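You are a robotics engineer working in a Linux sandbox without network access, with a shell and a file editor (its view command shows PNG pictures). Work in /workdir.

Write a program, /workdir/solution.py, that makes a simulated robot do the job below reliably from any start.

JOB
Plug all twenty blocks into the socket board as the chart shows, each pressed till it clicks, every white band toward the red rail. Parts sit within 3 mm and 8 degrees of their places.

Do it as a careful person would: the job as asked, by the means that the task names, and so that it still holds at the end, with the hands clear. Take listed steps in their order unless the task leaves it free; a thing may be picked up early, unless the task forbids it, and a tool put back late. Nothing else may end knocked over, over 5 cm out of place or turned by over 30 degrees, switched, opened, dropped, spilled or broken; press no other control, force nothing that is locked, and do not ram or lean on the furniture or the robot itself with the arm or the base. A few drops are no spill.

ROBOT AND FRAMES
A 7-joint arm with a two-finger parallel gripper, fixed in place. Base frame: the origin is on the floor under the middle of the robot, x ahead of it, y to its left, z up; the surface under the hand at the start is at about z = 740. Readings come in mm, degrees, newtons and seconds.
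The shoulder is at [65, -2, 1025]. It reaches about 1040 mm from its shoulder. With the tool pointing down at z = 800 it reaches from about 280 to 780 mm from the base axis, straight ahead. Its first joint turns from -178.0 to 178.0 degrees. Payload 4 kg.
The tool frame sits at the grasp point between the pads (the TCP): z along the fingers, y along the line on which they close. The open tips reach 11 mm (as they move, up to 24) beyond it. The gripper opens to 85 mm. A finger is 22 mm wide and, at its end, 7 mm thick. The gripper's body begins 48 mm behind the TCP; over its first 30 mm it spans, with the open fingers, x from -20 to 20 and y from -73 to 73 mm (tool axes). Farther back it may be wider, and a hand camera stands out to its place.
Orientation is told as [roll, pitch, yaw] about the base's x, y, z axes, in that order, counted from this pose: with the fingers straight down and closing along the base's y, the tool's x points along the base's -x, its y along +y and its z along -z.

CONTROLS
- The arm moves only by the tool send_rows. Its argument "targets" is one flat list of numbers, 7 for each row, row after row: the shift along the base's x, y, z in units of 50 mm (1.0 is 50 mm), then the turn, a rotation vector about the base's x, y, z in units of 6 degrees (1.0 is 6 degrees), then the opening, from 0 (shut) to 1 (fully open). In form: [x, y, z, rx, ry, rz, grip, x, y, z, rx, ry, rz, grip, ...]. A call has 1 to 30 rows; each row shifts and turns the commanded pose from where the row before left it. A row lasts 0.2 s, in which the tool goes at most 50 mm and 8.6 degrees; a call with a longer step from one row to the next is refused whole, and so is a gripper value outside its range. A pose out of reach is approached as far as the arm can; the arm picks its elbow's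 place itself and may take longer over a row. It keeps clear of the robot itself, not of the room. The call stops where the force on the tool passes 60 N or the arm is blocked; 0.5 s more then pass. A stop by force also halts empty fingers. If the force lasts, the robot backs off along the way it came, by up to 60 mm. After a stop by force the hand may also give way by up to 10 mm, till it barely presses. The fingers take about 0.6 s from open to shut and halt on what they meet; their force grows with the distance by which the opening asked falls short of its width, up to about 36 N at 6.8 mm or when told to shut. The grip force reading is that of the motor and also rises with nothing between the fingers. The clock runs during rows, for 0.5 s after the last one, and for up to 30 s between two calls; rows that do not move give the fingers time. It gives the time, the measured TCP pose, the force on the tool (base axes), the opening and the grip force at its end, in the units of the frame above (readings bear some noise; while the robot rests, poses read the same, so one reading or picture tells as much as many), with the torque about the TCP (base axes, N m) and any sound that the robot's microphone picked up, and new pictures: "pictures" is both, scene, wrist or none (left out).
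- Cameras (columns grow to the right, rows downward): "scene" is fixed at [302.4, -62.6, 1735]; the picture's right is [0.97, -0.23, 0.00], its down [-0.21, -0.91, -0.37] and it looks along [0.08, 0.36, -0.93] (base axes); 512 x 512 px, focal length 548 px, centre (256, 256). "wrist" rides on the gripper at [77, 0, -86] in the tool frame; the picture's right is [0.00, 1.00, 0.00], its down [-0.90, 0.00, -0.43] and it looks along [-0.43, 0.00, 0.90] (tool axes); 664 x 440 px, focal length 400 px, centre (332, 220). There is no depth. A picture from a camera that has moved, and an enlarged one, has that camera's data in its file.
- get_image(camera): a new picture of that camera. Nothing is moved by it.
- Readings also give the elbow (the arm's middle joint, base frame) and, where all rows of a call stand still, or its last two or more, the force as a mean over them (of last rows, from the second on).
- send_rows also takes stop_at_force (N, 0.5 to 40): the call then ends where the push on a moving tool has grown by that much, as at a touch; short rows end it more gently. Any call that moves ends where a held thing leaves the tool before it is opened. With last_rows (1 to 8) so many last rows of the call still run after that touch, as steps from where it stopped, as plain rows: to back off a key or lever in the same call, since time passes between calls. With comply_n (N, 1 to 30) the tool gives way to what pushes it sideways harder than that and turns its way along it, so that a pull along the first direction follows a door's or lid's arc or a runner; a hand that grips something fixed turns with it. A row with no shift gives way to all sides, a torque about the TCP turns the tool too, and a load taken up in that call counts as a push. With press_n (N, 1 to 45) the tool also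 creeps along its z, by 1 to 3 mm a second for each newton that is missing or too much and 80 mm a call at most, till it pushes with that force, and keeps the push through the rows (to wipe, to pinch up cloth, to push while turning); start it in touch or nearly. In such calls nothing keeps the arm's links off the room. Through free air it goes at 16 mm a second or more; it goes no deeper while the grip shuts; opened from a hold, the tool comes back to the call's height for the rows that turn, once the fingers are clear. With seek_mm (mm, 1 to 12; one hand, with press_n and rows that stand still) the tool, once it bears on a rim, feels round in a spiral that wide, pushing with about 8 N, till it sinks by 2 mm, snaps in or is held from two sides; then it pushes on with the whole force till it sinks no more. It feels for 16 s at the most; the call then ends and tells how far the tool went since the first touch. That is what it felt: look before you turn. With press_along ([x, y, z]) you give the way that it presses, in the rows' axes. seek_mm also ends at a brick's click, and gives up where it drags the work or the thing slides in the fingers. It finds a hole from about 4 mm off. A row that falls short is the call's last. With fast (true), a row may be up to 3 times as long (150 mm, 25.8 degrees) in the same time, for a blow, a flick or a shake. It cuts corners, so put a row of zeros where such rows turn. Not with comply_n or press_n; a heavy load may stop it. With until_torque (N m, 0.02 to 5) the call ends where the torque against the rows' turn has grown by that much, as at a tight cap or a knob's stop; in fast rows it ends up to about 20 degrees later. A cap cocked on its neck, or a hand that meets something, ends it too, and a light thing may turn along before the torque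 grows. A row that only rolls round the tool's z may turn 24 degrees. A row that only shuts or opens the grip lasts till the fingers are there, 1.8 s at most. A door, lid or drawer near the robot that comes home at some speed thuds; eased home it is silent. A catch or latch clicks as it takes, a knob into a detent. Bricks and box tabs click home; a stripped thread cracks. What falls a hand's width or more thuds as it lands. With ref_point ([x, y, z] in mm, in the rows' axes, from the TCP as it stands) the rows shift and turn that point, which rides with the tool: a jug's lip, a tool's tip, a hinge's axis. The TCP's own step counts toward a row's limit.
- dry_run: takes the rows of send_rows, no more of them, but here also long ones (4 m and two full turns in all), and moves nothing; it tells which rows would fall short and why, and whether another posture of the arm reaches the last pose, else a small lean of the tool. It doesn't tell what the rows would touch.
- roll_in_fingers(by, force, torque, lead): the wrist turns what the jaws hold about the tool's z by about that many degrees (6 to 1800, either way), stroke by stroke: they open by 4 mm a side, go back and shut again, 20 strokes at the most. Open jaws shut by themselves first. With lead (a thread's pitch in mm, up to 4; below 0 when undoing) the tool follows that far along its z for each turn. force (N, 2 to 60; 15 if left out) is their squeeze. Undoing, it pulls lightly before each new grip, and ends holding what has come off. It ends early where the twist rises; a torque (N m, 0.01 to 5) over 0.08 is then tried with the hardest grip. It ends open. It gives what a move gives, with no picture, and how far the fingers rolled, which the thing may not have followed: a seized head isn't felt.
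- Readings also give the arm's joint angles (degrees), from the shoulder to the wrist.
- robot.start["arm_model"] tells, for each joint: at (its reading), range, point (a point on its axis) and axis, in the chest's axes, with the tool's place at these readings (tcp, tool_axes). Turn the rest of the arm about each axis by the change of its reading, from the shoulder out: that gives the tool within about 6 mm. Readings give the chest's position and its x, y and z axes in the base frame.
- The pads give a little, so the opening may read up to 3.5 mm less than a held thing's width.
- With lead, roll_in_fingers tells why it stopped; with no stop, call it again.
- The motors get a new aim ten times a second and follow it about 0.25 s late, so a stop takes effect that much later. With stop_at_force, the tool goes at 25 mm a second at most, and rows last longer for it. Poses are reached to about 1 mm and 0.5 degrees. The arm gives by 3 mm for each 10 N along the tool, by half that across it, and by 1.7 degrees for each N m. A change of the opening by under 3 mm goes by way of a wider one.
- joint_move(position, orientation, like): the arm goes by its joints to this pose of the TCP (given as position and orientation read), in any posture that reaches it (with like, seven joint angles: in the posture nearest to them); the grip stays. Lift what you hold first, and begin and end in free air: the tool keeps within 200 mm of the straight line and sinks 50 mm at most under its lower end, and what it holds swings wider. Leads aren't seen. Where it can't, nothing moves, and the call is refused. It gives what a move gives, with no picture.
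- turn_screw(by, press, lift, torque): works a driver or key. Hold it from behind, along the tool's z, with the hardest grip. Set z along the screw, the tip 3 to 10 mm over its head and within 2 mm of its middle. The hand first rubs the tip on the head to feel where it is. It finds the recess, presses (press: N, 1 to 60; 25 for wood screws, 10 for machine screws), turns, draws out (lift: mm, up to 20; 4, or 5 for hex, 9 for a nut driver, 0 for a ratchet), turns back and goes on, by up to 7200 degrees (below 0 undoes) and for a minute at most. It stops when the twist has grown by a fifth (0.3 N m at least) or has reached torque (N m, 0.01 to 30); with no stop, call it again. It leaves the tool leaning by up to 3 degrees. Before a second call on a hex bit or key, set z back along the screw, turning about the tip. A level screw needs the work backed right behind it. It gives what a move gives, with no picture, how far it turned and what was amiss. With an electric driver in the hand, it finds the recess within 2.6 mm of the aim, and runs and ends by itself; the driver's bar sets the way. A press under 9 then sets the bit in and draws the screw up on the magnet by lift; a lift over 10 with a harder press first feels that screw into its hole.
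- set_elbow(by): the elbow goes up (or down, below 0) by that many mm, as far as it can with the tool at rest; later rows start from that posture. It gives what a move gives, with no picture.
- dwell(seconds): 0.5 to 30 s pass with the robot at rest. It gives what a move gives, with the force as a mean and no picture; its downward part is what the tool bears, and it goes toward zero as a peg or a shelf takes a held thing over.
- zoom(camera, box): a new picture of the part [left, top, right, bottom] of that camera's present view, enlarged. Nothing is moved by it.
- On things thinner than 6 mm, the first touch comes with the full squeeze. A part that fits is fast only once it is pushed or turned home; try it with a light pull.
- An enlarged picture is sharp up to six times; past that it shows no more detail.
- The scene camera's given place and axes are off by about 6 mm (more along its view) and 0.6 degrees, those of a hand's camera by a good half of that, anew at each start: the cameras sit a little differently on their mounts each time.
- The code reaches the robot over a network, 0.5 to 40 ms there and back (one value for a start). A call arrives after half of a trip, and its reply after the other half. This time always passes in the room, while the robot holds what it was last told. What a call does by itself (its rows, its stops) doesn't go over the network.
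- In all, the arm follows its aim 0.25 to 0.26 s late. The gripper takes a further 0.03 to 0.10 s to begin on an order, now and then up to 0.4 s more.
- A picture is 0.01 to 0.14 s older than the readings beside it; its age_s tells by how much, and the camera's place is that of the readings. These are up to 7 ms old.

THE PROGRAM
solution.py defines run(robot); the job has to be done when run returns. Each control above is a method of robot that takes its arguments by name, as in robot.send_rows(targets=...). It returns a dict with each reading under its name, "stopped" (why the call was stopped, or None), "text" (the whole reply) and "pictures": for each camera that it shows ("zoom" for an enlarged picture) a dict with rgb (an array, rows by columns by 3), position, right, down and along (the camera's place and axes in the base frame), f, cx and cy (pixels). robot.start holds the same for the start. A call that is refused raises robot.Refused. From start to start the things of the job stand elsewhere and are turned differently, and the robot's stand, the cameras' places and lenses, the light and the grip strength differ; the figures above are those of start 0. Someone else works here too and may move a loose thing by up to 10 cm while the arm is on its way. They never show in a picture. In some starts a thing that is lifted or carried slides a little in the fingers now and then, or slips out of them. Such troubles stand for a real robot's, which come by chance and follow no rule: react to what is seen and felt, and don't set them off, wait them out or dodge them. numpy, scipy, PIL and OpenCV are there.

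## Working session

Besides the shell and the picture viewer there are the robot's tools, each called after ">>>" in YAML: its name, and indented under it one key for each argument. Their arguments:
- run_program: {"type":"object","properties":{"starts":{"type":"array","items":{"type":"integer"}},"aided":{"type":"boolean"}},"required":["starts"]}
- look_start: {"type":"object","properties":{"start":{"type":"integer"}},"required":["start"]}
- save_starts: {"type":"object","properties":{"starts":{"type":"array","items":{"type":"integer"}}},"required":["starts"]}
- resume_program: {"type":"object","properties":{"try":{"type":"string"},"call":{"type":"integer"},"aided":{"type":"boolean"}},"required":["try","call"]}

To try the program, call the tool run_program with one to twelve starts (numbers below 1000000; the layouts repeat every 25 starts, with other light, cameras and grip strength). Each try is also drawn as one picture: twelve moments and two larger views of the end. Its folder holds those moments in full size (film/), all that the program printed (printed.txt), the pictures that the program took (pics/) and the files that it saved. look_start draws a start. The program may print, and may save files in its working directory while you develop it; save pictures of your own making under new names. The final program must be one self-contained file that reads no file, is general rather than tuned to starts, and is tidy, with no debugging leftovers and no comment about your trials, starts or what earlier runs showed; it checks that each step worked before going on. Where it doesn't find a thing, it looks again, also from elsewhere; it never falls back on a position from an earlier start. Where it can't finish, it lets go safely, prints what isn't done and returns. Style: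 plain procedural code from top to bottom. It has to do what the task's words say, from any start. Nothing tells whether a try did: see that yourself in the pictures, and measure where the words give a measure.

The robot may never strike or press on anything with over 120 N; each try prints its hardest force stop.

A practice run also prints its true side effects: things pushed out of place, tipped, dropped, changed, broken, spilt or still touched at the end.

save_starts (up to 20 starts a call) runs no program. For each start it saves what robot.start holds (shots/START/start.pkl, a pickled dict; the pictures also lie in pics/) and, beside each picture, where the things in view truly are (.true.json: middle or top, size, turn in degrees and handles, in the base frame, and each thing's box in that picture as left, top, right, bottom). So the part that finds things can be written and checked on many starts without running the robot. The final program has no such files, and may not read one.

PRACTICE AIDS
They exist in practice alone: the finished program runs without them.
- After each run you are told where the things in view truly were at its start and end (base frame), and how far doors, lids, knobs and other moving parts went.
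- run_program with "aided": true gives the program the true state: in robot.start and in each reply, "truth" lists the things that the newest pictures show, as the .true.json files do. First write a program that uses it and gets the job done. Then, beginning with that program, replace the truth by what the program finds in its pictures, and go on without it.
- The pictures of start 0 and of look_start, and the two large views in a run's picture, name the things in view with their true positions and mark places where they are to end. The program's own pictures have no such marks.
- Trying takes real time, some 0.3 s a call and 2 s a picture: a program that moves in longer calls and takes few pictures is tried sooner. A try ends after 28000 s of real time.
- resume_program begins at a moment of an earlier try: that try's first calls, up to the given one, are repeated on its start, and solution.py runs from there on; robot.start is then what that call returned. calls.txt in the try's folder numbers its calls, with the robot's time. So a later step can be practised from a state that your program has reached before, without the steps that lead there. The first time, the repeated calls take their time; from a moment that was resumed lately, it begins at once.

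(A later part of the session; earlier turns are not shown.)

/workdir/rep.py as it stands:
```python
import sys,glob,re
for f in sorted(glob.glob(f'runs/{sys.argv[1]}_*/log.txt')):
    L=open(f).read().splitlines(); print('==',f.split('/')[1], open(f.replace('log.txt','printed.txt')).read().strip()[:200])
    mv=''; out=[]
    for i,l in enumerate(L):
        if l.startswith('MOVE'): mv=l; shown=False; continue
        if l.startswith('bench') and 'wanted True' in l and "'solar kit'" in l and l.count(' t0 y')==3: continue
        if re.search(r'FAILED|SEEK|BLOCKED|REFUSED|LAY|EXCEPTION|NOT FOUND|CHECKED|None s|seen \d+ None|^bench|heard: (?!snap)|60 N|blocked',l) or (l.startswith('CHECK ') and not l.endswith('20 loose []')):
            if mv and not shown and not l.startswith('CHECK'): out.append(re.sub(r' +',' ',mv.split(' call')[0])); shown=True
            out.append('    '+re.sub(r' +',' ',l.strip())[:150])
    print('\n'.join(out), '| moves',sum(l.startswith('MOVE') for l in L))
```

>>> run_program:
  starts: [126,127,128,129,130,131,132,137,138,145,146,147]

```text
start 126: the program ran to its end; ended at 854 s after 466 calls; force stops 0; side effects: none; picture: runs/018_start126/film.png
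truly, at the start (base frame, mm): toggle block middle [384.0, 159.0, 763.0], turned -108.0 degrees; resistor block middle [615.0, 66.0, 758.0], turned 111.0 degrees; diode block middle [290.0, 240.0, 758.0], turned 176.0 degrees; red lamp block middle [703.0, 228.0, 761.0], turned -116.0 degrees; push button block middle [535.0, 17.0, 759.0], turned 146.0 degrees; link block middle [553.0, 247.0, 757.0], turned -21.0 degrees; power resistor block middle [193.0, 301.0, 760.0], turned 170.0 degrees; green lamp block middle [620.0, 183.0, 763.0], turned -120.0 degrees; toggle block middle [190.0, 426.0, 763.0], turned -129.0 degrees; dimmer block middle [359.0, 219.0, 762.0], turned 12.0 degrees; resistor block middle [639.0, 119.0, 758.0], turned 160.0 degrees; yellow lamp block middle [152.0, 360.0, 761.0], turned -130.0 degrees; push button block middle [765.0, 236.0, 759.0], turned 39.0 degrees; diode block middle [520.0, 199.0, 760.0], turned 124.0 degrees; link block middle [491.0, 39.0, 757.0], turned -141.0 degrees; buzzer block middle [490.0, 506.0, 760.0], turned 71.0 degrees
truly, at the end (base frame, mm): toggle block middle [520.0, 385.0, 768.0], turned -45.0 degrees; resistor block middle [449.0, 315.0, 763.0], turned 135.0 degrees; diode block middle [390.0, 374.0, 763.0], turned -45.0 degrees; red lamp block middle [354.0, 339.0, 766.0], turned -45.0 degrees; push button block middle [490.0, 415.0, 764.0], turned 135.0 degrees; link block middle [479.0, 285.0, 763.0], turned 136.0 degrees; power resistor block middle [544.0, 291.0, 765.0], turned 135.0 degrees; green lamp block middle [384.0, 309.0, 766.0], turned -45.0 degrees; toggle block middle [460.0, 445.0, 768.0], turned 135.0 degrees; dimmer block middle [484.0, 350.0, 767.0], turned -45.0 degrees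; resistor block middle [425.0, 409.0, 763.0], turned 135.0 degrees; yellow lamp block middle [414.0, 279.0, 766.0], turned -45.0 degrees; push button block middle [549.0, 356.0, 764.0], turned 135.0 degrees; diode block middle [514.0, 320.0, 763.0], turned -45.0 degrees; link block middle [455.0, 380.0, 763.0], turned -45.0 degrees; buzzer block middle [443.0, 250.0, 765.0], turned -45.0 degrees

start 127: the program ran to its end; ended at 1083 s after 605 calls; force stops 0; side effects: none; picture: runs/018_start127/film.png
truly, at the start (base frame, mm): toggle block middle [310.0, 363.0, 749.0], turned 175.0 degrees; resistor block middle [561.0, 120.0, 758.0], turned 84.0 degrees; diode block middle [434.0, 728.0, 758.0], turned -41.0 degrees; red lamp block middle [476.0, 119.0, 761.0], turned -71.0 degrees; push button block middle [391.0, 231.0, 759.0], turned 130.0 degrees; link block middle [665.0, 193.0, 757.0], turned -64.0 degrees; power resistor block middle [159.0, 439.0, 760.0], turned -175.0 degrees; green lamp block middle [675.0, 107.0, 761.0], turned 118.0 degrees; toggle block middle [214.0, 497.0, 763.0], turned 165.0 degrees; dimmer block middle [353.0, 302.0, 749.0], turned -10.0 degrees; resistor block middle [717.0, 419.0, 756.0], turned -144.0 degrees; yellow lamp block middle [191.0, 372.0, 761.0], turned 90.0 degrees; push button block middle [343.0, 248.0, 759.0], turned 168.0 degrees; diode block middle [274.0, 351.0, 758.0], turned 43.0 degrees; link block middle [565.0, 528.0, 757.0], turned 66.0 degrees; buzzer block middle [614.0, 449.0, 760.0], turned -117.0 degrees
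truly, at the end (base frame, mm): toggle block middle [460.0, 515.0, 768.0], turned 135.0 degrees; resistor block middle [449.0, 385.0, 763.0], turned -45.0 degrees; diode block middle [514.0, 391.0, 763.0], turned -45.0 degrees; red lamp block middle [354.0, 409.0, 766.0], turned -45.0 degrees; push button block middle [549.0, 426.0, 764.0], turned 136.0 degrees; link block middle [479.0, 356.0, 763.0], turned -45.0 degrees; power resistor block middle [419.0, 415.0, 765.0], turned 135.0 degrees; green lamp block middle [384.0, 380.0, 766.0], turned -45.0 degrees; toggle block middle [520.0, 456.0, 768.0], turned 135.0 degrees; dimmer block middle [484.0, 421.0, 767.0], turned -45.0 degrees; resistor block middle [425.0, 480.0, 763.0], turned 135.0 degrees; yellow lamp block middle [414.0, 350.0, 766.0], turned -45.0 degrees; push button block middle [490.0, 486.0, 764.0], turned 135.0 degrees; diode block middle [390.0, 445.0, 763.0], turned -45.0 degrees; link block middle [455.0, 450.0, 763.0], turned -45.0 degrees; buzzer block middle [443.0, 320.0, 765.0], turned -45.0 degrees

start 128: the program ran to its end; ended at 884 s after 499 calls; force stops 0; side effects: none; picture: runs/018_start128/film.png
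truly, at the start (base frame, mm): toggle block middle [607.0, 403.0, 763.0], turned 67.0 degrees; resistor block middle [551.0, 148.0, 758.0], turned 29.0 degrees; diode block middle [273.0, 498.0, 760.0], turned 135.0 degrees; red lamp block middle [241.0, 268.0, 761.0], turned -144.0 degrees; push button block middle [613.0, 156.0, 759.0], turned 138.0 degrees; link block middle [808.0, 337.0, 757.0], turned -130.0 degrees; power resistor block middle [531.0, 502.0, 760.0], turned 41.0 degrees; green lamp block middle [449.0, 80.0, 761.0], turned 15.0 degrees; toggle block middle [289.0, 241.0, 763.0], turned -72.0 degrees; dimmer block middle [152.0, 373.0, 762.0], turned -175.0 degrees; resistor block middle [656.0, 71.0, 758.0], turned 97.0 degrees; yellow lamp block middle [292.0, 597.0, 761.0], turned 63.0 degrees; push button block middle [430.0, 151.0, 761.0], turned -45.0 degrees; diode block middle [329.0, 212.0, 758.0], turned 107.0 degrees; link block middle [459.0, 566.0, 757.0], turned -39.0 degrees; buzzer block middle [358.0, 465.0, 760.0], turned 145.0 degrees
truly, at the end (base frame, mm): toggle block middle [484.0, 421.0, 768.0], turned 135.0 degrees; resistor block middle [390.0, 445.0, 763.0], turned 135.0 degrees; diode block middle [354.0, 409.0, 763.0], turned -46.0 degrees; red lamp block middle [319.0, 374.0, 766.0], turned -45.0 degrees; push button block middle [455.0, 450.0, 764.0], turned 135.0 degrees; link block middle [443.0, 320.0, 763.0], turned -45.0 degrees; power resistor block middle [384.0, 380.0, 765.0], turned 135.0 degrees; green lamp block middle [349.0, 344.0, 766.0], turned -45.0 degrees; toggle block middle [425.0, 480.0, 768.0], turned -45.0 degrees; dimmer block middle [449.0, 385.0, 767.0], turned 135.0 degrees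; resistor block middle [414.0, 350.0, 763.0], turned 135.0 degrees; yellow lamp block middle [378.0, 315.0, 766.0], turned -45.0 degrees; push button block middle [514.0, 391.0, 764.0], turned 134.0 degrees; diode block middle [479.0, 356.0, 763.0], turned -45.0 degrees; link block middle [419.0, 415.0, 763.0], turned -45.0 degrees; buzzer block middle [408.0, 285.0, 765.0], turned -45.0 degrees

start 129: the program ran to its end; ended at 1078 s after 589 calls; force stops 0; side effects: none; picture: runs/018_start129/film.png
truly, at the start (base frame, mm): toggle block middle [376.0, 149.0, 763.0], turned -119.0 degrees; resistor block middle [871.0, 258.0, 758.0], turned -103.0 degrees; diode block middle [347.0, 510.0, 758.0], turned -132.0 degrees; red lamp block middle [550.0, -46.0, 761.0], turned 74.0 degrees; push button block middle [681.0, 332.0, 759.0], turned 162.0 degrees; link block middle [741.0, 158.0, 757.0], turned -142.0 degrees; power resistor block middle [198.0, 300.0, 760.0], turned 50.0 degrees; green lamp block middle [383.0, 194.0, 749.0], turned 156.0 degrees; toggle block middle [294.0, 226.0, 763.0], turned 117.0 degrees; dimmer block middle [434.0, 116.0, 762.0], turned -2.0 degrees; resistor block middle [667.0, 28.0, 758.0], turned -37.0 degrees; yellow lamp block middle [338.0, 275.0, 749.0], turned -67.0 degrees; push button block middle [546.0, 460.0, 759.0], turned -75.0 degrees; diode block middle [363.0, 232.0, 749.0], turned 3.0 degrees; link block middle [620.0, 1.0, 757.0], turned -84.0 degrees; buzzer block middle [426.0, 436.0, 762.0], turned -45.0 degrees
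truly, at the end (base frame, mm): toggle block middle [555.0, 350.0, 768.0], turned 135.0 degrees; resistor block middle [484.0, 279.0, 763.0], turned 134.0 degrees; diode block middle [425.0, 339.0, 763.0], turned -45.0 degrees; red lamp block middle [390.0, 303.0, 766.0], turned -45.0 degrees; push button block middle [525.0, 380.0, 764.0], turned 136.0 degrees; link block middle [514.0, 250.0, 763.0], turned 135.0 degrees; power resistor block middle [455.0, 309.0, 765.0], turned 135.0 degrees; green lamp block middle [419.0, 274.0, 766.0], turned -45.0 degrees; toggle block middle [496.0, 409.0, 768.0], turned 135.0 degrees; dimmer block middle [520.0, 315.0, 767.0], turned -45.0 degrees; resistor block middle [460.0, 374.0, 763.0], turned 135.0 degrees; yellow lamp block middle [449.0, 244.0, 766.0], turned -45.0 degrees; push button block middle [585.0, 320.0, 764.0], turned -45.0 degrees; diode block middle [549.0, 285.0, 763.0], turned -45.0 degrees; link block middle [490.0, 344.0, 763.0], turned -45.0 degrees; buzzer block middle [479.0, 214.0, 765.0], turned -45.0 degrees

start 130: the program ran to its end; ended at 1131 s after 613 calls; force stops 0; side effects: none; picture: runs/018_start130/film.png
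truly, at the start (base frame, mm): toggle block middle [739.0, 159.0, 763.0], turned 75.0 degrees; resistor block middle [556.0, -17.0, 758.0], turned -56.0 degrees; diode block middle [306.0, 178.0, 756.0], turned 153.0 degrees; red lamp block middle [414.0, 68.0, 761.0], turned 167.0 degrees; push button block middle [282.0, 191.0, 759.0], turned 89.0 degrees; link block middle [672.0, 78.0, 757.0], turned -98.0 degrees; power resistor block middle [329.0, 132.0, 760.0], turned 162.0 degrees; green lamp block middle [551.0, 177.0, 754.0], turned 133.0 degrees; toggle block middle [155.0, 289.0, 763.0], turned -36.0 degrees; dimmer block middle [255.0, 397.0, 762.0], turned 32.0 degrees; resistor block middle [615.0, 2.0, 758.0], turned 139.0 degrees; yellow lamp block middle [228.0, 366.0, 749.0], turned 8.0 degrees; push button block middle [583.0, 362.0, 759.0], turned -169.0 degrees; diode block middle [334.0, 299.0, 749.0], turned -45.0 degrees; link block middle [632.0, 56.0, 757.0], turned 45.0 degrees; buzzer block middle [382.0, 118.0, 760.0], turned 110.0 degrees
truly, at the end (base frame, mm): toggle block middle [520.0, 315.0, 768.0], turned -46.0 degrees; resistor block middle [449.0, 244.0, 763.0], turned -45.0 degrees; diode block middle [514.0, 250.0, 763.0], turned -44.0 degrees; red lamp block middle [354.0, 268.0, 766.0], turned -46.0 degrees; push button block middle [490.0, 344.0, 764.0], turned -44.0 degrees; link block middle [455.0, 309.0, 763.0], turned -45.0 degrees; power resistor block middle [544.0, 220.0, 765.0], turned -45.0 degrees; green lamp block middle [384.0, 238.0, 766.0], turned -45.0 degrees; toggle block middle [460.0, 374.0, 768.0], turned -45.0 degrees; dimmer block middle [484.0, 279.0, 767.0], turned 134.0 degrees; resistor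 block middle [425.0, 339.0, 763.0], turned 135.0 degrees; yellow lamp block middle [414.0, 209.0, 766.0], turned -45.0 degrees; push button block middle [549.0, 285.0, 764.0], turned 134.0 degrees; diode block middle [390.0, 303.0, 763.0], turned -45.0 degrees; link block middle [479.0, 214.0, 763.0], turned 135.0 degrees; buzzer block middle [443.0, 179.0, 765.0], turned -45.0 degrees

start 131: the program ran to its end; ended at 1150 s after 611 calls; force stops 0; side effects: none; picture: runs/018_start131/film.png
truly, at the start (base frame, mm): toggle block middle [325.0, 217.0, 763.0], turned 17.0 degrees; resistor block middle [379.0, 239.0, 758.0], turned 68.0 degrees; diode block middle [236.0, 535.0, 752.0], turned -92.0 degrees; red lamp block middle [791.0, 256.0, 761.0], turned 116.0 degrees; push button block middle [604.0, 98.0, 759.0], turned -94.0 degrees; link block middle [438.0, 83.0, 757.0], turned 11.0 degrees; power resistor block middle [311.0, 287.0, 760.0], turned 57.0 degrees; green lamp block middle [678.0, 346.0, 749.0], turned -145.0 degrees; toggle block middle [167.0, 340.0, 763.0], turned -141.0 degrees; dimmer block middle [369.0, 404.0, 755.0], turned 139.0 degrees; resistor block middle [527.0, 190.0, 760.0], turned 37.0 degrees; yellow lamp block middle [325.0, 538.0, 761.0], turned -139.0 degrees; push button block middle [390.0, 132.0, 749.0], turned -170.0 degrees; diode block middle [185.0, 422.0, 758.0], turned 46.0 degrees; link block middle [725.0, 204.0, 757.0], turned -84.0 degrees; buzzer block middle [391.0, 472.0, 762.0], turned -45.0 degrees
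truly, at the end (base frame, mm): toggle block middle [460.0, 445.0, 768.0], turned -45.0 degrees; resistor block middle [449.0, 315.0, 763.0], turned 135.0 degrees; diode block middle [514.0, 320.0, 763.0], turned -45.0 degrees; red lamp block middle [354.0, 339.0, 766.0], turned -45.0 degrees; push button block middle [490.0, 415.0, 764.0], turned -46.0 degrees; link block middle [455.0, 380.0, 763.0], turned 136.0 degrees; power resistor block middle [544.0, 291.0, 765.0], turned 135.0 degrees; green lamp block middle [384.0, 309.0, 766.0], turned -45.0 degrees; toggle block middle [520.0, 385.0, 768.0], turned -45.0 degrees; dimmer block middle [484.0, 350.0, 767.0], turned 135.0 degrees; resistor block middle [425.0, 409.0, 763.0], turned 135.0 degrees; yellow lamp block middle [414.0, 279.0, 766.0], turned -45.0 degrees; push button block middle [549.0, 356.0, 764.0], turned 135.0 degrees; diode block middle [390.0, 374.0, 763.0], turned -45.0 degrees; link block middle [479.0, 285.0, 763.0], turned -45.0 degrees; buzzer block middle [443.0, 250.0, 765.0], turned -45.0 degrees

start 132: the program ran to its end; ended at 1203 s after 674 calls; force stops 0; side effects: none; picture: runs/018_start132/film.png
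truly, at the start (base frame, mm): toggle block middle [194.0, 229.0, 763.0], turned 160.0 degrees; resistor block middle [719.0, 207.0, 758.0], turned -168.0 degrees; diode block middle [121.0, 359.0, 757.0], turned -77.0 degrees; red lamp block middle [485.0, 181.0, 753.0], turned 135.0 degrees; push button block middle [260.0, 177.0, 759.0], turned -54.0 degrees; link block middle [675.0, 174.0, 757.0], turned -88.0 degrees; power resistor block middle [242.0, 269.0, 760.0], turned 84.0 degrees; green lamp block middle [555.0, 41.0, 749.0], turned 11.0 degrees; toggle block middle [372.0, 404.0, 754.0], turned -41.0 degrees; dimmer block middle [554.0, 379.0, 762.0], turned 107.0 degrees; resistor block middle [596.0, 337.0, 758.0], turned -174.0 degrees; yellow lamp block middle [236.0, 459.0, 749.0], turned -41.0 degrees; push button block middle [623.0, 112.0, 759.0], turned -14.0 degrees; diode block middle [321.0, 134.0, 758.0], turned 68.0 degrees; link block middle [670.0, 307.0, 749.0], turned 3.0 degrees; buzzer block middle [470.0, 466.0, 760.0], turned -97.0 degrees
truly, at the end (base frame, mm): toggle block middle [484.0, 350.0, 768.0], turned 135.0 degrees; resistor block middle [414.0, 279.0, 763.0], turned 135.0 degrees; diode block middle [354.0, 339.0, 763.0], turned -45.0 degrees; red lamp block middle [319.0, 303.0, 766.0], turned -45.0 degrees; push button block middle [455.0, 380.0, 764.0], turned -45.0 degrees; link block middle [443.0, 250.0, 763.0], turned -46.0 degrees; power resistor block middle [384.0, 309.0, 765.0], turned -45.0 degrees; green lamp block middle [349.0, 274.0, 766.0], turned -45.0 degrees; toggle block middle [425.0, 409.0, 768.0], turned -46.0 degrees; dimmer block middle [449.0, 315.0, 767.0], turned -45.0 degrees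; resistor block middle [390.0, 374.0, 763.0], turned 134.0 degrees; yellow lamp block middle [378.0, 244.0, 766.0], turned -46.0 degrees; push button block middle [514.0, 320.0, 764.0], turned -45.0 degrees; diode block middle [479.0, 285.0, 763.0], turned -45.0 degrees; link block middle [419.0, 344.0, 763.0], turned 136.0 degrees; buzzer block middle [408.0, 214.0, 765.0], turned -45.0 degrees

start 137: the program ran to its end; ended at 1313 s after 737 calls; force stops 0; side effects: none; picture: runs/018_start137/film.png
truly, at the start (base frame, mm): toggle block middle [842.0, 244.0, 763.0], turned 46.0 degrees; resistor block middle [661.0, 404.0, 754.0], turned -147.0 degrees; diode block middle [404.0, 208.0, 758.0], turned -78.0 degrees; red lamp block middle [561.0, 10.0, 749.0], turned -119.0 degrees; push button block middle [256.0, 257.0, 759.0], turned -119.0 degrees; link block middle [645.0, 2.0, 756.0], turned 55.0 degrees; power resistor block middle [328.0, 267.0, 760.0], turned -29.0 degrees; green lamp block middle [680.0, 320.0, 761.0], turned -71.0 degrees; toggle block middle [333.0, 201.0, 763.0], turned 79.0 degrees; dimmer block middle [411.0, 421.0, 764.0], turned 133.0 degrees; resistor block middle [619.0, 244.0, 749.0], turned 135.0 degrees; yellow lamp block middle [374.0, 160.0, 761.0], turned 46.0 degrees; push button block middle [703.0, 100.0, 759.0], turned 137.0 degrees; diode block middle [443.0, 114.0, 758.0], turned 44.0 degrees; link block middle [622.0, 87.0, 754.0], turned -62.0 degrees; buzzer block middle [242.0, 375.0, 760.0], turned 76.0 degrees
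truly, at the end (base frame, mm): toggle block middle [555.0, 350.0, 768.0], turned 135.0 degrees; resistor block middle [460.0, 374.0, 763.0], turned -45.0 degrees; diode block middle [549.0, 285.0, 763.0], turned -45.0 degrees; red lamp block middle [390.0, 303.0, 766.0], turned -45.0 degrees; push button block middle [585.0, 320.0, 764.0], turned 135.0 degrees; link block middle [514.0, 250.0, 763.0], turned 135.0 degrees; power resistor block middle [455.0, 309.0, 765.0], turned -45.0 degrees; green lamp block middle [419.0, 274.0, 766.0], turned -45.0 degrees; toggle block middle [496.0, 409.0, 768.0], turned -45.0 degrees; dimmer block middle [520.0, 315.0, 767.0], turned 135.0 degrees; resistor block middle [484.0, 279.0, 763.0], turned 135.0 degrees; yellow lamp block middle [449.0, 244.0, 766.0], turned -45.0 degrees; push button block middle [525.0, 380.0, 764.0], turned 135.0 degrees; diode block middle [425.0, 339.0, 763.0], turned -45.0 degrees; link block middle [490.0, 344.0, 763.0], turned 135.0 degrees; buzzer block middle [479.0, 214.0, 765.0], turned -45.0 degrees

start 138: the program ran to its end; ended at 1059 s after 568 calls; force stops 0; side effects: none; picture: runs/018_start138/film.png
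truly, at the start (base frame, mm): toggle block middle [426.0, 139.0, 763.0], turned -164.0 degrees; resistor block middle [707.0, 90.0, 758.0], turned 53.0 degrees; diode block middle [363.0, 511.0, 749.0], turned -30.0 degrees; red lamp block middle [482.0, 180.0, 761.0], turned -36.0 degrees; push button block middle [792.0, 203.0, 759.0], turned -84.0 degrees; link block middle [876.0, 384.0, 757.0], turned 125.0 degrees; power resistor block middle [221.0, 392.0, 749.0], turned -37.0 degrees; green lamp block middle [658.0, 47.0, 761.0], turned 76.0 degrees; toggle block middle [377.0, 240.0, 763.0], turned -68.0 degrees; dimmer block middle [644.0, 433.0, 762.0], turned 70.0 degrees; resistor block middle [502.0, 71.0, 758.0], turned -27.0 degrees; yellow lamp block middle [516.0, 486.0, 762.0], turned 20.0 degrees; push button block middle [416.0, 381.0, 758.0], turned -70.0 degrees; diode block middle [363.0, 602.0, 749.0], turned -60.0 degrees; link block middle [433.0, 214.0, 757.0], turned -149.0 degrees; buzzer block middle [730.0, 363.0, 760.0], turned 66.0 degrees
truly, at the end (base frame, mm): toggle block middle [531.0, 445.0, 768.0], turned -45.0 degrees; resistor block middle [520.0, 315.0, 763.0], turned 135.0 degrees; diode block middle [460.0, 374.0, 763.0], turned -45.0 degrees; red lamp block middle [425.0, 339.0, 766.0], turned -45.0 degrees; push button block middle [620.0, 356.0, 764.0], turned -45.0 degrees; link block middle [549.0, 285.0, 763.0], turned 135.0 degrees; power resistor block middle [490.0, 344.0, 765.0], turned -45.0 degrees; green lamp block middle [455.0, 309.0, 766.0], turned -45.0 degrees; toggle block middle [590.0, 385.0, 768.0], turned -45.0 degrees; dimmer block middle [555.0, 350.0, 767.0], turned 135.0 degrees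; resistor block middle [496.0, 409.0, 763.0], turned 135.0 degrees; yellow lamp block middle [484.0, 279.0, 766.0], turned -45.0 degrees; push button block middle [561.0, 415.0, 764.0], turned 135.0 degrees; diode block middle [585.0, 320.0, 763.0], turned -45.0 degrees; link block middle [525.0, 380.0, 763.0], turned -45.0 degrees; buzzer block middle [514.0, 250.0, 765.0], turned -45.0 degrees

start 145: the program ran to its end; ended at 984 s after 553 calls; force stops 0; side effects: none; picture: runs/018_start145/film.png
truly, at the start (base frame, mm): toggle block middle [295.0, 264.0, 763.0], turned -52.0 degrees; resistor block middle [641.0, 266.0, 749.0], turned -45.0 degrees; diode block middle [405.0, 542.0, 758.0], turned -176.0 degrees; red lamp block middle [469.0, 117.0, 761.0], turned -115.0 degrees; push button block middle [696.0, 124.0, 759.0], turned -13.0 degrees; link block middle [746.0, 147.0, 757.0], turned 18.0 degrees; power resistor block middle [335.0, 332.0, 762.0], turned -154.0 degrees; green lamp block middle [604.0, -39.0, 761.0], turned 78.0 degrees; toggle block middle [287.0, 446.0, 763.0], turned -81.0 degrees; dimmer block middle [383.0, 183.0, 762.0], turned 33.0 degrees; resistor block middle [618.0, 79.0, 758.0], turned -51.0 degrees; yellow lamp block middle [234.0, 394.0, 761.0], turned 95.0 degrees; push button block middle [812.0, 217.0, 759.0], turned 42.0 degrees; diode block middle [322.0, 201.0, 758.0], turned -123.0 degrees; link block middle [670.0, 308.0, 757.0], turned 21.0 degrees; buzzer block middle [580.0, 205.0, 756.0], turned 146.0 degrees
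truly, at the end (base frame, mm): toggle block middle [496.0, 409.0, 768.0], turned -45.0 degrees; resistor block middle [484.0, 279.0, 763.0], turned -46.0 degrees; diode block middle [425.0, 339.0, 763.0], turned -45.0 degrees; red lamp block middle [390.0, 303.0, 766.0], turned -45.0 degrees; push button block middle [525.0, 380.0, 764.0], turned 135.0 degrees; link block middle [514.0, 250.0, 763.0], turned 134.0 degrees; power resistor block middle [455.0, 309.0, 765.0], turned 135.0 degrees; green lamp block middle [419.0, 274.0, 766.0], turned -45.0 degrees; toggle block middle [555.0, 350.0, 768.0], turned -45.0 degrees; dimmer block middle [520.0, 315.0, 767.0], turned 135.0 degrees; resistor block middle [460.0, 374.0, 763.0], turned -45.0 degrees; yellow lamp block middle [449.0, 244.0, 766.0], turned -45.0 degrees; push button block middle [585.0, 320.0, 764.0], turned 134.0 degrees; diode block middle [549.0, 285.0, 763.0], turned -45.0 degrees; link block middle [490.0, 344.0, 763.0], turned 135.0 degrees; buzzer block middle [479.0, 214.0, 765.0], turned -45.0 degrees

start 146: the program ran to its end; ended at 1516 s after 838 calls; force stops 0; side effects: none; picture: runs/018_start146/film.png
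truly, at the start (base frame, mm): toggle block middle [392.0, 227.0, 761.0], turned 102.0 degrees; resistor block middle [365.0, 553.0, 754.0], turned 169.0 degrees; diode block middle [128.0, 545.0, 749.0], turned 121.0 degrees; red lamp block middle [604.0, 233.0, 761.0], turned 139.0 degrees; push button block middle [437.0, 22.0, 759.0], turned -56.0 degrees; link block middle [229.0, 278.0, 757.0], turned -167.0 degrees; power resistor block middle [10.0, 425.0, 749.0], turned -27.0 degrees; green lamp block middle [438.0, 271.0, 762.0], turned -109.0 degrees; toggle block middle [368.0, 602.0, 749.0], turned 102.0 degrees; dimmer block middle [273.0, 216.0, 762.0], turned 74.0 degrees; resistor block middle [509.0, 150.0, 756.0], turned -154.0 degrees; yellow lamp block middle [126.0, 473.0, 761.0], turned 150.0 degrees; push button block middle [471.0, 137.0, 749.0], turned -93.0 degrees; diode block middle [186.0, 246.0, 758.0], turned -43.0 degrees; link block middle [472.0, 65.0, 757.0], turned 25.0 degrees; buzzer block middle [405.0, 651.0, 760.0], turned 142.0 degrees
truly, at the end (base frame, mm): toggle block middle [354.0, 480.0, 768.0], turned 135.0 degrees; resistor block middle [319.0, 445.0, 763.0], turned -44.0 degrees; diode block middle [408.0, 356.0, 763.0], turned -45.0 degrees; red lamp block middle [248.0, 374.0, 766.0], turned -45.0 degrees; push button block middle [384.0, 450.0, 764.0], turned -45.0 degrees; link block middle [349.0, 415.0, 763.0], turned 135.0 degrees; power resistor block middle [313.0, 380.0, 765.0], turned 135.0 degrees; green lamp block middle [278.0, 344.0, 766.0], turned -45.0 degrees; toggle block middle [414.0, 421.0, 768.0], turned 135.0 degrees; dimmer block middle [378.0, 385.0, 767.0], turned 135.0 degrees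; resistor block middle [343.0, 350.0, 763.0], turned -46.0 degrees; yellow lamp block middle [308.0, 315.0, 766.0], turned -45.0 degrees; push button block middle [443.0, 391.0, 764.0], turned 135.0 degrees; diode block middle [284.0, 409.0, 763.0], turned -45.0 degrees; link block middle [373.0, 320.0, 763.0], turned 136.0 degrees; buzzer block middle [337.0, 285.0, 765.0], turned -45.0 degrees

start 147: the program ran to its end; ended at 1695 s after 989 calls; force stops 0; side effects: none; picture: runs/018_start147/film.png
truly, at the start (base frame, mm): toggle block middle [688.0, 101.0, 763.0], turned 163.0 degrees; resistor block middle [286.0, 408.0, 756.0], turned 63.0 degrees; diode block middle [621.0, 599.0, 758.0], turned 53.0 degrees; red lamp block middle [237.0, 206.0, 749.0], turned -14.0 degrees; push button block middle [622.0, 98.0, 759.0], turned -83.0 degrees; link block middle [305.0, 271.0, 757.0], turned 37.0 degrees; power resistor block middle [249.0, 579.0, 760.0], turned 48.0 degrees; green lamp block middle [499.0, 231.0, 762.0], turned 15.0 degrees; toggle block middle [277.0, 459.0, 763.0], turned -125.0 degrees; dimmer block middle [311.0, 328.0, 762.0], turned 165.0 degrees; resistor block middle [415.0, 2.0, 758.0], turned 7.0 degrees; yellow lamp block middle [506.0, 619.0, 761.0], turned -40.0 degrees; push button block middle [257.0, 282.0, 759.0], turned -17.0 degrees; diode block middle [414.0, 618.0, 758.0], turned 39.0 degrees; link block middle [408.0, 66.0, 757.0], turned -160.0 degrees; buzzer block middle [614.0, 287.0, 760.0], turned -15.0 degrees
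truly, at the end (base frame, mm): toggle block middle [540.0, 355.0, 768.0], turned -90.0 degrees; resistor block middle [440.0, 355.0, 763.0], turned -89.0 degrees; diode block middle [490.0, 313.0, 763.0], turned -90.0 degrees; red lamp block middle [390.0, 439.0, 766.0], turned -89.0 degrees; push button block middle [540.0, 313.0, 764.0], turned 90.0 degrees; link block middle [490.0, 397.0, 763.0], turned -90.0 degrees; power resistor block middle [440.0, 397.0, 765.0], turned -90.0 degrees; green lamp block middle [390.0, 397.0, 766.0], turned -89.0 degrees; toggle block middle [540.0, 439.0, 768.0], turned 90.0 degrees; dimmer block middle [490.0, 355.0, 767.0], turned 90.0 degrees; resistor block middle [490.0, 439.0, 763.0], turned -90.0 degrees; yellow lamp block middle [390.0, 355.0, 766.0], turned -90.0 degrees; push button block middle [540.0, 397.0, 764.0], turned 90.0 degrees; diode block middle [440.0, 439.0, 763.0], turned -90.0 degrees; link block middle [440.0, 313.0, 763.0], turned 90.0 degrees; buzzer block middle [390.0, 313.0, 765.0], turned -90.0 degrees
```

```bash
cd /workdir; sed -i 's/L=open(f).read().splitlines();/L=open(f).read().splitlines();/' rep.py; python rep.py 018 | cut -c1-150 | awk '/travel FAILED/{n++; if(n>3) next} !/travel FAILED/{n=0} {print}' | head -120; grep -c "joints split" runs/018*/log.txt | tr '\n' ' '; grep -c "swung" runs/018*/log.txt | cut -d: -f2 | tr '\n' ' '
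```

```text
== 018_start126 
MOVE 19 diode [131.5 -57.2 24.9] t5 y169 c2.4/3.2 w18/31 tw0 14>15 cell 13
    push SEEK [ 0.3 0.2 19.3 0.3 0.2 0.1] left 1.5 [-1.3 0.7 0.8] heard: snap
    CHECKED 20 call 462 t 850.0 real 688 cpu 78 | moves 20
== 018_start127 
MOVE 13 power resistor [-213.7 71.9 25. ] t0 y-90 c1.4/1.7 w18/31 tw0 0>0 cell 17
    push SEEK [ 0.1 0.2 19. 0. 0.3 0. ] left 0.3 [-0.4 0.1 0.7] heard: snap
MOVE 15 capacitor [-241.8 -7.1 23. ] t0 y-69 c1.5/1.8 w18/31 tw0 0>0 cell 18
    push SEEK [-0.1 0.1 19.2 -0.1 0.3 0.2] left 0.7 [-0.2 2.1 1.8] heard: snap
MOVE 24 buzzer [ 71.4 137.1 23. ] t0 y-72 c2.1/2.6 w18/31 tw0 8>8 cell 15
    push SEEK [ 0.3 0.4 19.2 -0.2 -0.1 -0. ] left -1.3 [-0.5 -0.1 1.2] heard: snap
    CHECKED 20 call 604 t 1079.9 real 821 cpu 89 | moves 24
== 018_start128 
    leg FAILED ['straight'] [ 22. 35. -9. 81. 11. 40. -10.] [ 33. 31. -12. 88. 13. 37. -14.] None
MOVE 11 push button [ 151.7 -154.3 25. ] t0 y-180 c1.4/1.7 w18/31 tw0 0>0 cell 12
    push SEEK [-0.4 -0.5 19.2 0.1 0. 0.1] left 2.3 [-1.1 0.6 1.3] heard: snap
MOVE 14 dimmer [-201.2 -194.1 23. ] t0 y51 c1.6/1.9 w18/31 tw0 0>0 cell 9
    push SEEK [ 0.7 -0.1 19.1 -0.4 -0.1 0. ] left -0.7 [-0.2 1.9 0.8] heard: snap
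MOVE 16 diode [-204. -20.1 25. ] t0 y180 c1.6/2.3 w18/31 tw0 0>0 cell 2
    push SEEK [ 0. 0.3 18.5 0. -0.2 0.1] left -1.2 [ 0. -1. 1.9] heard: snap
MOVE 18 buzzer [-120.9 16.8 23. ] t0 y-170 c5.0/5.5 w18/26 tw0 22>22 cell 15
    push SEEK [ 0. 0.3 18.2 0.3 -0.2 -0.1] left 1.1 [ 0.6 -0.6 0.6] heard: snap
MOVE 20 link [288.2 244.5 23. ] t0 y95 c7.7/8.0 w18/37 tw13 20>15 cell 14
    push SEEK [-0.3 0.6 19. -0.5 -0.4 0.2] left 0.4 [ 0.2 -1.2 1. ]
    CHECKED 20 call 498 t 880.4 real 734 cpu 77 | moves 20
== 018_start129 
MOVE 1 capacitor [-161.3 175.6 9. ] t90 y80 c2.1/13.4 w34/47 tw0 0>0 cell None
    set_down None [178. -79.3 26. ] t90 y0 BLOCKED [-1. 0.7 7.1 -0. 0. 0.1] [0.4 0.4 0.8]
MOVE 16 power resistor [-243.1 191.7 23. ] t0 y-106 c1.5/1.9 w18/31 tw0 7>8 cell 17
    push SEEK [ 0.2 0.5 19.1 -0.2 -0. -0.4] left 2.1 [-1.2 0.6 -0.4] heard: snap
    CHECKED 20 call 588 t 1074.6 real 846 cpu 100 | moves 26
== 018_start130 
MOVE 4 diode [-178.3 -17.7 26. ] t90 y180 c4.7/6.6 w34/47 tw0 37>52 cell 2
    refit diode 1 [63] None s0.78 p0.80 e0.89
    TAKE FAILED
MOVE 22 push button [ -81.1 -180.5 23. ] t0 y-45 c1.3/1.7 w18/31 tw0 7>8 cell 4
    refit push button 1 [119] None s0.02 p-0.83 e0.00
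    TAKE FAILED
    CHECKED 20 call 611 t 1127.9 real 847 cpu 96 | moves 27
== 018_start131 
MOVE 2 diode [-302.9 -23.1 10.5] t103 y133 c2.4/14.1 w34/47 tw0 2>15 cell None
    TAKE FAILED
MOVE 4 diode [-302.8 -23.1 10.6] t102 y134 c3.1/14.5 w34/47 tw0 5>8 cell None
    TAKE FAILED
MOVE 5 diode [-302.9 -23.1 10.8] t102 y134 c3.6/15.7 w34/47 tw0 25>38 cell None
    TAKE FAILED
MOVE 12 diode [-303. -23.2 10.8] t102 y133 c5.2/11.6 w34/47 tw0 49>52 cell None
    TAKE FAILED
MOVE 13 diode [-302.7 -22.5 9. ] t90 y132 c4.8/11.9 w34/47 tw0 30>60 cell None
    TAKE FAILED
MOVE 28 red lamp [283.7 175.2 23. ] t0 y160 c8.9/13.5 w34/53 tw10 18>15 cell 3
    seen 143 None [0.79] (3, 3)
    seen 144 None [0.51] (0.7, 3)
    CHECKED 20 call 608 t 1146.6 real 845 cpu 95 | moves 29
== 018_start132 
MOVE 11 resistor [ 87.7 144.6 23. ] t0 y51 c1.4/1.7 w18/31 tw0 0>0 cell 1
    push SEEK [-0. 0.4 19.1 0. 0.2 -0.3] left 0.8 [0.7 0.4 0.1] heard: snap
MOVE 20 light sensor [306.3 4.1 9. ] t90 y76 c4.5/6.0 w34/47 tw0 60>30 cell 16
    TAKE FAILED
    CHECKED 20 call 669 t 1199.7 real 893 cpu 96 | moves 27
== 018_start137 
    NOT FOUND ['resistor']
    NOT FOUND ['resistor']
    NOT FOUND ['resistor']
    NOT FOUND ['resistor']
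MOVE 9 push button [281.3 3.3 23. ] t0 y-178 c1.1/1.5 w18/31 tw0 0>0 cell 4
    TAKE FAILED
    NOT FOUND ['resistor']
MOVE 11 toggle [ -52.1 -187.9 23. ] t0 y125 c1.1/1.5 w18/31 tw0 0>0 cell 0
    push SEEK [-0.1 -0.8 18.7 -0.1 0.1 0.2] left 0.6 [-0.1 1.3 0.2] heard: snap
MOVE 13 yellow lamp [ 6. -187.8 23. ] t0 y92 c1.2/1.6 w18/31 tw0 0>0 cell 11
    push SEEK [ 0.3 0.3 19.5 -0. 0.1 -0.1] left 0.5 [ 0.7 -0.4 1.6] heard: snap
MOVE 22 light sensor [248.6 103.8 23. ] t0 y-126 c4.2/4.6 w18/31 tw0 0>0 cell 16
    push SEEK [-0.1 0.4 19.2 0.4 -0. 0.2] left 0.0 [-0.8 0.6 -0.4] heard: snap
MOVE 23 toggle [277.8 202.9 21.7] t0 y92 c7.4/8.1 w18/37 tw9 24>23 cell 8
    push SEEK [-0.5 0.2 18.8 -0.1 0.3 0.1] left -0.8 [-0.6 0.3 1.2] heard: snap
    CHECK 19 loose []
    NOT FOUND ['resistor']
    CHECKED 19 call 600 t 1093.4 real 832 cpu 88
    leg FAILED ['straight'] [ 40. 20. -10. 121. 24. 16. -29.] [ 20. 23. -11. 116. 18. 17. -20.] None
    CHECKED 20 call 733 t 1310.1 real 949 cpu 100 | moves 26
== 018_start138 
MOVE 2 power resistor [-268.4 -183.6 9. ] t90 y45 c4.4/6.0 w34/47 tw0 60>30 cell 6
    joints FAILED [ 28. 61. 0. 39. -23. 87. -71.] [ 118. 40. 0. 106. 51. 79. -150.] [ 108. 42. 2. 98. 41. 80. -139.] 44.3
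    leg FAILED ['straight', 'joints', 'straight'] [ 28. 64. 0. 44. -23. 81. -68.] [ 108. 42. 2. 98. 41. 80. -139.] None
    TAKE FAILED
    joints FAILED [ 113. 52. 7. 113. 62. 61. -162.] [ 98. 18. 0. 111. 22. 48. -53.] [ 107. 39. 4. 112. 47. 56. -121.] 116.4
    leg FAILED ['joints'] [ 113. 52. 7. 113. 62. 61. -162.] [ 107. 39. 4. 112. 47. 56. -121.] None
    CHECKED 20 call 557 t 1055.4 real 776 cpu 78 | moves 24
== 018_start145 
    NOT FOUND ['resistor']
    NOT FOUND ['resistor']
MOVE 9 red lamp [ 104.5 -150.5 23. ] t0 y-70 c1.2/1.5 w18/31 tw0 0>0 cell 3
    push SEEK [ 0. 0.2 19. 0.1 0.2 -0.2] left -1.2 [ 0.3 -0.7 1.5] heard: snap
    CHECK 19 loose []
MOVE 19 capacitor [-113.9 107.8 23. ] t0 y171 c2.5/2.7 w18/31 tw0 0>0 cell 18
    NOT FOUND ['resistor']
    CHECKED 19 call 431 t 791.2 real 679 cpu 76
    CHECKED 20 call 548 t 981.0 real 800 cpu 93 | moves 22
== 018_start146 
    joints FAILED [21. 45. -5. 54. 5. 57. -4.] [124. 23. 0. 117. 28. 37. -58.] [ 85. 32. -2. 93. 20. 45. -38.] 298.3
    leg FAILED ['joints'] [21. 45. -5. 54. 5. 57. -4.] [ 85. 32. -2. 93. 20. 45. -38.] None
    joints FAILED [ 91. 32. -46. 116. 54. 51. -82.] [ 103. 20. 0. 140. 108. 5. -121.] [ 91. 32. -41. 118. 62. 46. -88.] 97.8
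    leg FAILED ['joints'] [ 91. 32. -46. 116. 54. 51. -82.] [ 91. 32. -41. 118. 62. 46. -88.] None
MOVE 3 power resistor [-291.3 -208.4 9. ] t90 y-154 c4.4/6.0 w34/47 tw0 60>30 cell 6
    TAKE FAILED
    joints FAILED [ 123. 66. 2. 67. 32. 98. -151.] [127. 19. 0. 110. 22. 49. -53.] [ 124. 48. 1. 83. 28. 80. -114.] 107.7
    leg FAILED ['joints'] [ 123. 66. 2. 67. 32. 98. -151.] [ 124. 48. 1. 83. 28. 80. -114.] None
MOVE 4 power resistor [-291.2 -208.7 9. ] t90 y25 c4.5/6.5 w34/47 tw0 38>52 cell 6
    TAKE FAILED
    joints FAILED [115. 50. -3. 83. 28. 77. 30.] [127. 19. 0. 110. 22. 49. -53.] [117. 46. -1. 86. 26. 73. 20.] 136.5
    leg FAILED ['joints'] [115. 50. -3. 83. 28. 77. 30.] [117. 46. -1. 86. 26. 73. 20.] None
MOVE 9 resistor [-178.1 -18.6 26. ] t90 y-0 c5.1/6.1 w34/47 tw0 60>30 cell 10
    push SEEK [-0.3 -0.4 18.6 0.1 0.1 0.3] left 0.9 [ 0.5 -0.6 -0.1] heard: snap
MOVE 14 dimmer [ 45.6 -169.7 23. ] t0 y-61 c1.3/1.7 w18/31 tw0 8>8 cell 9
    TAKE FAILED
MOVE 23 power resistor [-291.1 -208.5 9. ] t90 y25 c5.6/12.1 w34/47 tw0 38>52 cell None
    TAKE FAILED
    joints FAILED [ 117. 50. 1. 83. 25. 77. -148.] [127. 19. 0. 110. 22. 49. -53.] [ 118. 46. 2. 86. 24. 73. -136.] 134.7
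    leg FAILED ['joints'] [ 117. 50. 1. 83. 25. 77. -148.] [ 118. 46. 2. 86. 24. 73. -136.] None
runs/018_start126/log.txt:1 runs/018_start127/log.txt:0 runs/018_start128/log.txt:0 runs/018_start129/log.txt:0 runs/018_start130/log.txt:1 runs/018_start131/log.txt:1 runs/018_start132/log.txt:3 runs/018_start137/log.txt:2 runs/018_start138/log.txt:2 runs/018_start145/log.txt:2 runs/018_start146/log.txt:3 runs/018_start147/log.txt:1 1 2 1 4 5 3 7 2 1 1 10 1 
```

```bash
cd /workdir; python rep.py 018 | cut -c1-150 | awk '/^== /{s=$2} s=="018_start147"||(s=="018_start146"&&/MOVE|CHECK|TAKE/)' | tail -n +8| head -70; cat runs/018*/printed.txt
```

```text
MOVE 23 power resistor [-291.1 -208.5 9. ] t90 y25 c5.6/12.1 w34/47 tw0 38>52 cell None
    TAKE FAILED
MOVE 25 power resistor [-178.5 -18. 26. ] t90 y-0 c4.7/9.9 w34/47 tw0 52>38 cell 6
    TAKE FAILED
    CHECKED 20 call 809 t 1512.2 real 1029 cpu 110 | moves 36
== 018_start147 
    leg FAILED ['straight'] [ 40. 4. 17. 113. -1. 68. -2.] [ 49. 16. 8. 101. -3. 69. -2.] None
    leg FAILED ['straight'] [ 49. 15. 8. 100. -2. 70. -3.] [57. 30. 4. 75. -3. 80. -3.] None
    leg FAILED ['straight'] [ 26. 29. 24. 83. -18. 46. 13.] [ 19. 29. 28. 85. -21. 45. 16.] None
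    CHECKED 20 call 987 t 1692.0 real 1153 cpu 140 | moves 49
```

```bash
cd /workdir; grep -A9 "^MOVE [24] diode" runs/018_start131/log.txt | grep -v "^  find\|^      [a-z]* \[" | cut -c1-150; grep -A9 "^MOVE 13 diode" runs/018_start131/log.txt | cut -c1-150;  grep -A9 "^MOVE 20 light" runs/018_start132/log.txt | cut -c1-150; grep -A10 "^MOVE 9 push" runs/018_start137/log.txt | cut -c1-150
```

```text
MOVE 2 diode [-302.9  -23.1   10.5] t103 y133 c2.4/14.1 w34/47 tw0 2>15 cell None call 125 t 248.7 real 331 cpu 48
      open 47.0 46.8 [ 0.1 -0.5 -0.5]
    refit diode 1 [54] [ 0.3  0.3 -0.1  0.1  0.1 -0.1] s0.80 p0.57 e0.70
      ! 129 [] stopped in row 8: the force on the tool changed by as much as was aske [-0.6 -0.1  1.7] 46.8
      feel 41.6 -> [ 0.1  1.5 13.4  0.1 -0.1  0. ] [-0.6 -0.1  1.7] False
      open 47.0 46.8 [0.1 0.2 1. ]
  TAKE FAILED
--
MOVE 4 diode [-302.8  -23.1   10.6] t102 y134 c3.1/14.5 w34/47 tw0 5>8 cell None call 158 t 312.1 real 369 cpu 51
      open 47.0 46.8 [-0.1  0.   0.1]
    refit diode 1 [62] [-0.   0.   0.1 -0.5 -0.2 -0.8] s0.81 p0.52 e0.81
      ! 164 [] stopped in row 8: the force on the tool changed by as much as was aske [-0.1 -0.8  1.6] 47.0
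      feel 39.6 -> [-0.2 -0.6 13.1  0.4 -0.1  0.1] [-0.1 -0.8  1.6] False
      open 47.0 47.0 [-0.4  0.4  0.7]
  TAKE FAILED
MOVE 5 diode [-302.9  -23.1   10.8] t102 y134 c3.6/15.7 w34/47 tw0 25>38 cell None call 175 t 355.8 real 390 cpu 53
MOVE 13 diode [-302.7  -22.5    9. ] t90 y132 c4.8/11.9 w34/47 tw0 30>60 cell None call 301 t 578.1 real 524 cpu 65
      open 47.0 46.8 [ 0.1  0.3 -0.4]
    refit diode 1 [95] [-0.5  0.4  0.   0.   0.  -0.3] s0.85 p0.44 e0.79
      ! 305 [] stopped in row 9: the force on the tool changed by as much as was aske [-0.8  0.1  0.3] 46.8
      feel 44.0 -> [ 0.5 -0.7  5.2  0.1 -0.1  0.1] [-0.8  0.1  0.3] False
      open 47.0 46.8 [ 1.1  0.1 -0.2]
  TAKE FAILED
  find 4 views [-417.7 -137.5    9. ] [-187.7   92.5   59. ] 1 missing 1 s
      diode [-302.6  -22.6    9. ] t90 y132 S2.17 s0.67 p0.56
MOVE 14 resistor [142.6 -58.1  25. ] t0 y-98 c1.4/1.7 w18/31 tw0 0>0 cell 1 call 316 t 611.0 real 543 cpu 69
MOVE 20 light sensor [306.3   4.1   9. ] t90 y76 c4.5/6.0 w34/47 tw0 60>30 cell 16 call 511 t 915.1 real 729 cpu 82
      open 47.0 47.5 [-0.5 -0.2 -0.6]
    refit light sensor 1 [125] [-0.1 -0.1  0.   0.  -0.  -0.1] s0.84 p0.71 e0.83
      feel 48.3 -> [ 1.3  0.8 -1.6 -0.2  0.2  0.3] [-0.8  0.4  0.5] True
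      feel 2.0 -> [-1.3 -0.7  0.5  0.2 -0.2 -0.3] [-0.6 -0.3  0.4] True
      feel 0.8 -> [ 0.4  0.4  0.2  0.1 -0.1 -0.2] [1.1 0.2 0.4] True
      ! 519 [] stopped in row 7: the force on the tool changed by as much as was aske [ 0.9 -0.9  1.1] 47.5
      feel 18.3 -> [ 0.3 -0.8  5.8  0.1 -0.2  0. ] [ 0.9 -0.9  1.1] False
      open 47.0 47.5 [-0.4 -0.6  0.7]
  TAKE FAILED
MOVE 9 push button [281.3   3.3  23. ] t0 y-178 c1.1/1.5 w18/31 tw0 0>0 cell 4 call 285 t 540.7 real 515 cpu 64
      open 31.0 31.2 [ 0.4 -0.   0.6]
    refit push button 1 [79] [-0.1 -0.1 -0.  -0.  -0.   0.1] s0.81 p0.76 e0.70
      feel 29.5 -> [-0.1  0.2  1.7 -0.   0.2 -0.1] [0.2 0.2 0. ] True
      feel 1.5 -> [-0.1  0.2  0.7 -0.   0.2 -0.1] [-0.3 -0.4  0.5] True
      feel 18.9 -> [ 0.4 -0.6 -3.6  0.1 -0.6 -0.1] [-0.4  0.   0.1] True
      open 31.0 31.2 [-0.  -0.3 -0.5]
  TAKE FAILED
  find 4 views [ 166.3 -111.7    9. ] [396.3 118.3  59. ] 2 missing 1 s
      push button [281.1   3.1  23. ] t0 y-178 S2.06 s0.64 p0.80
      NOT FOUND ['resistor']
```

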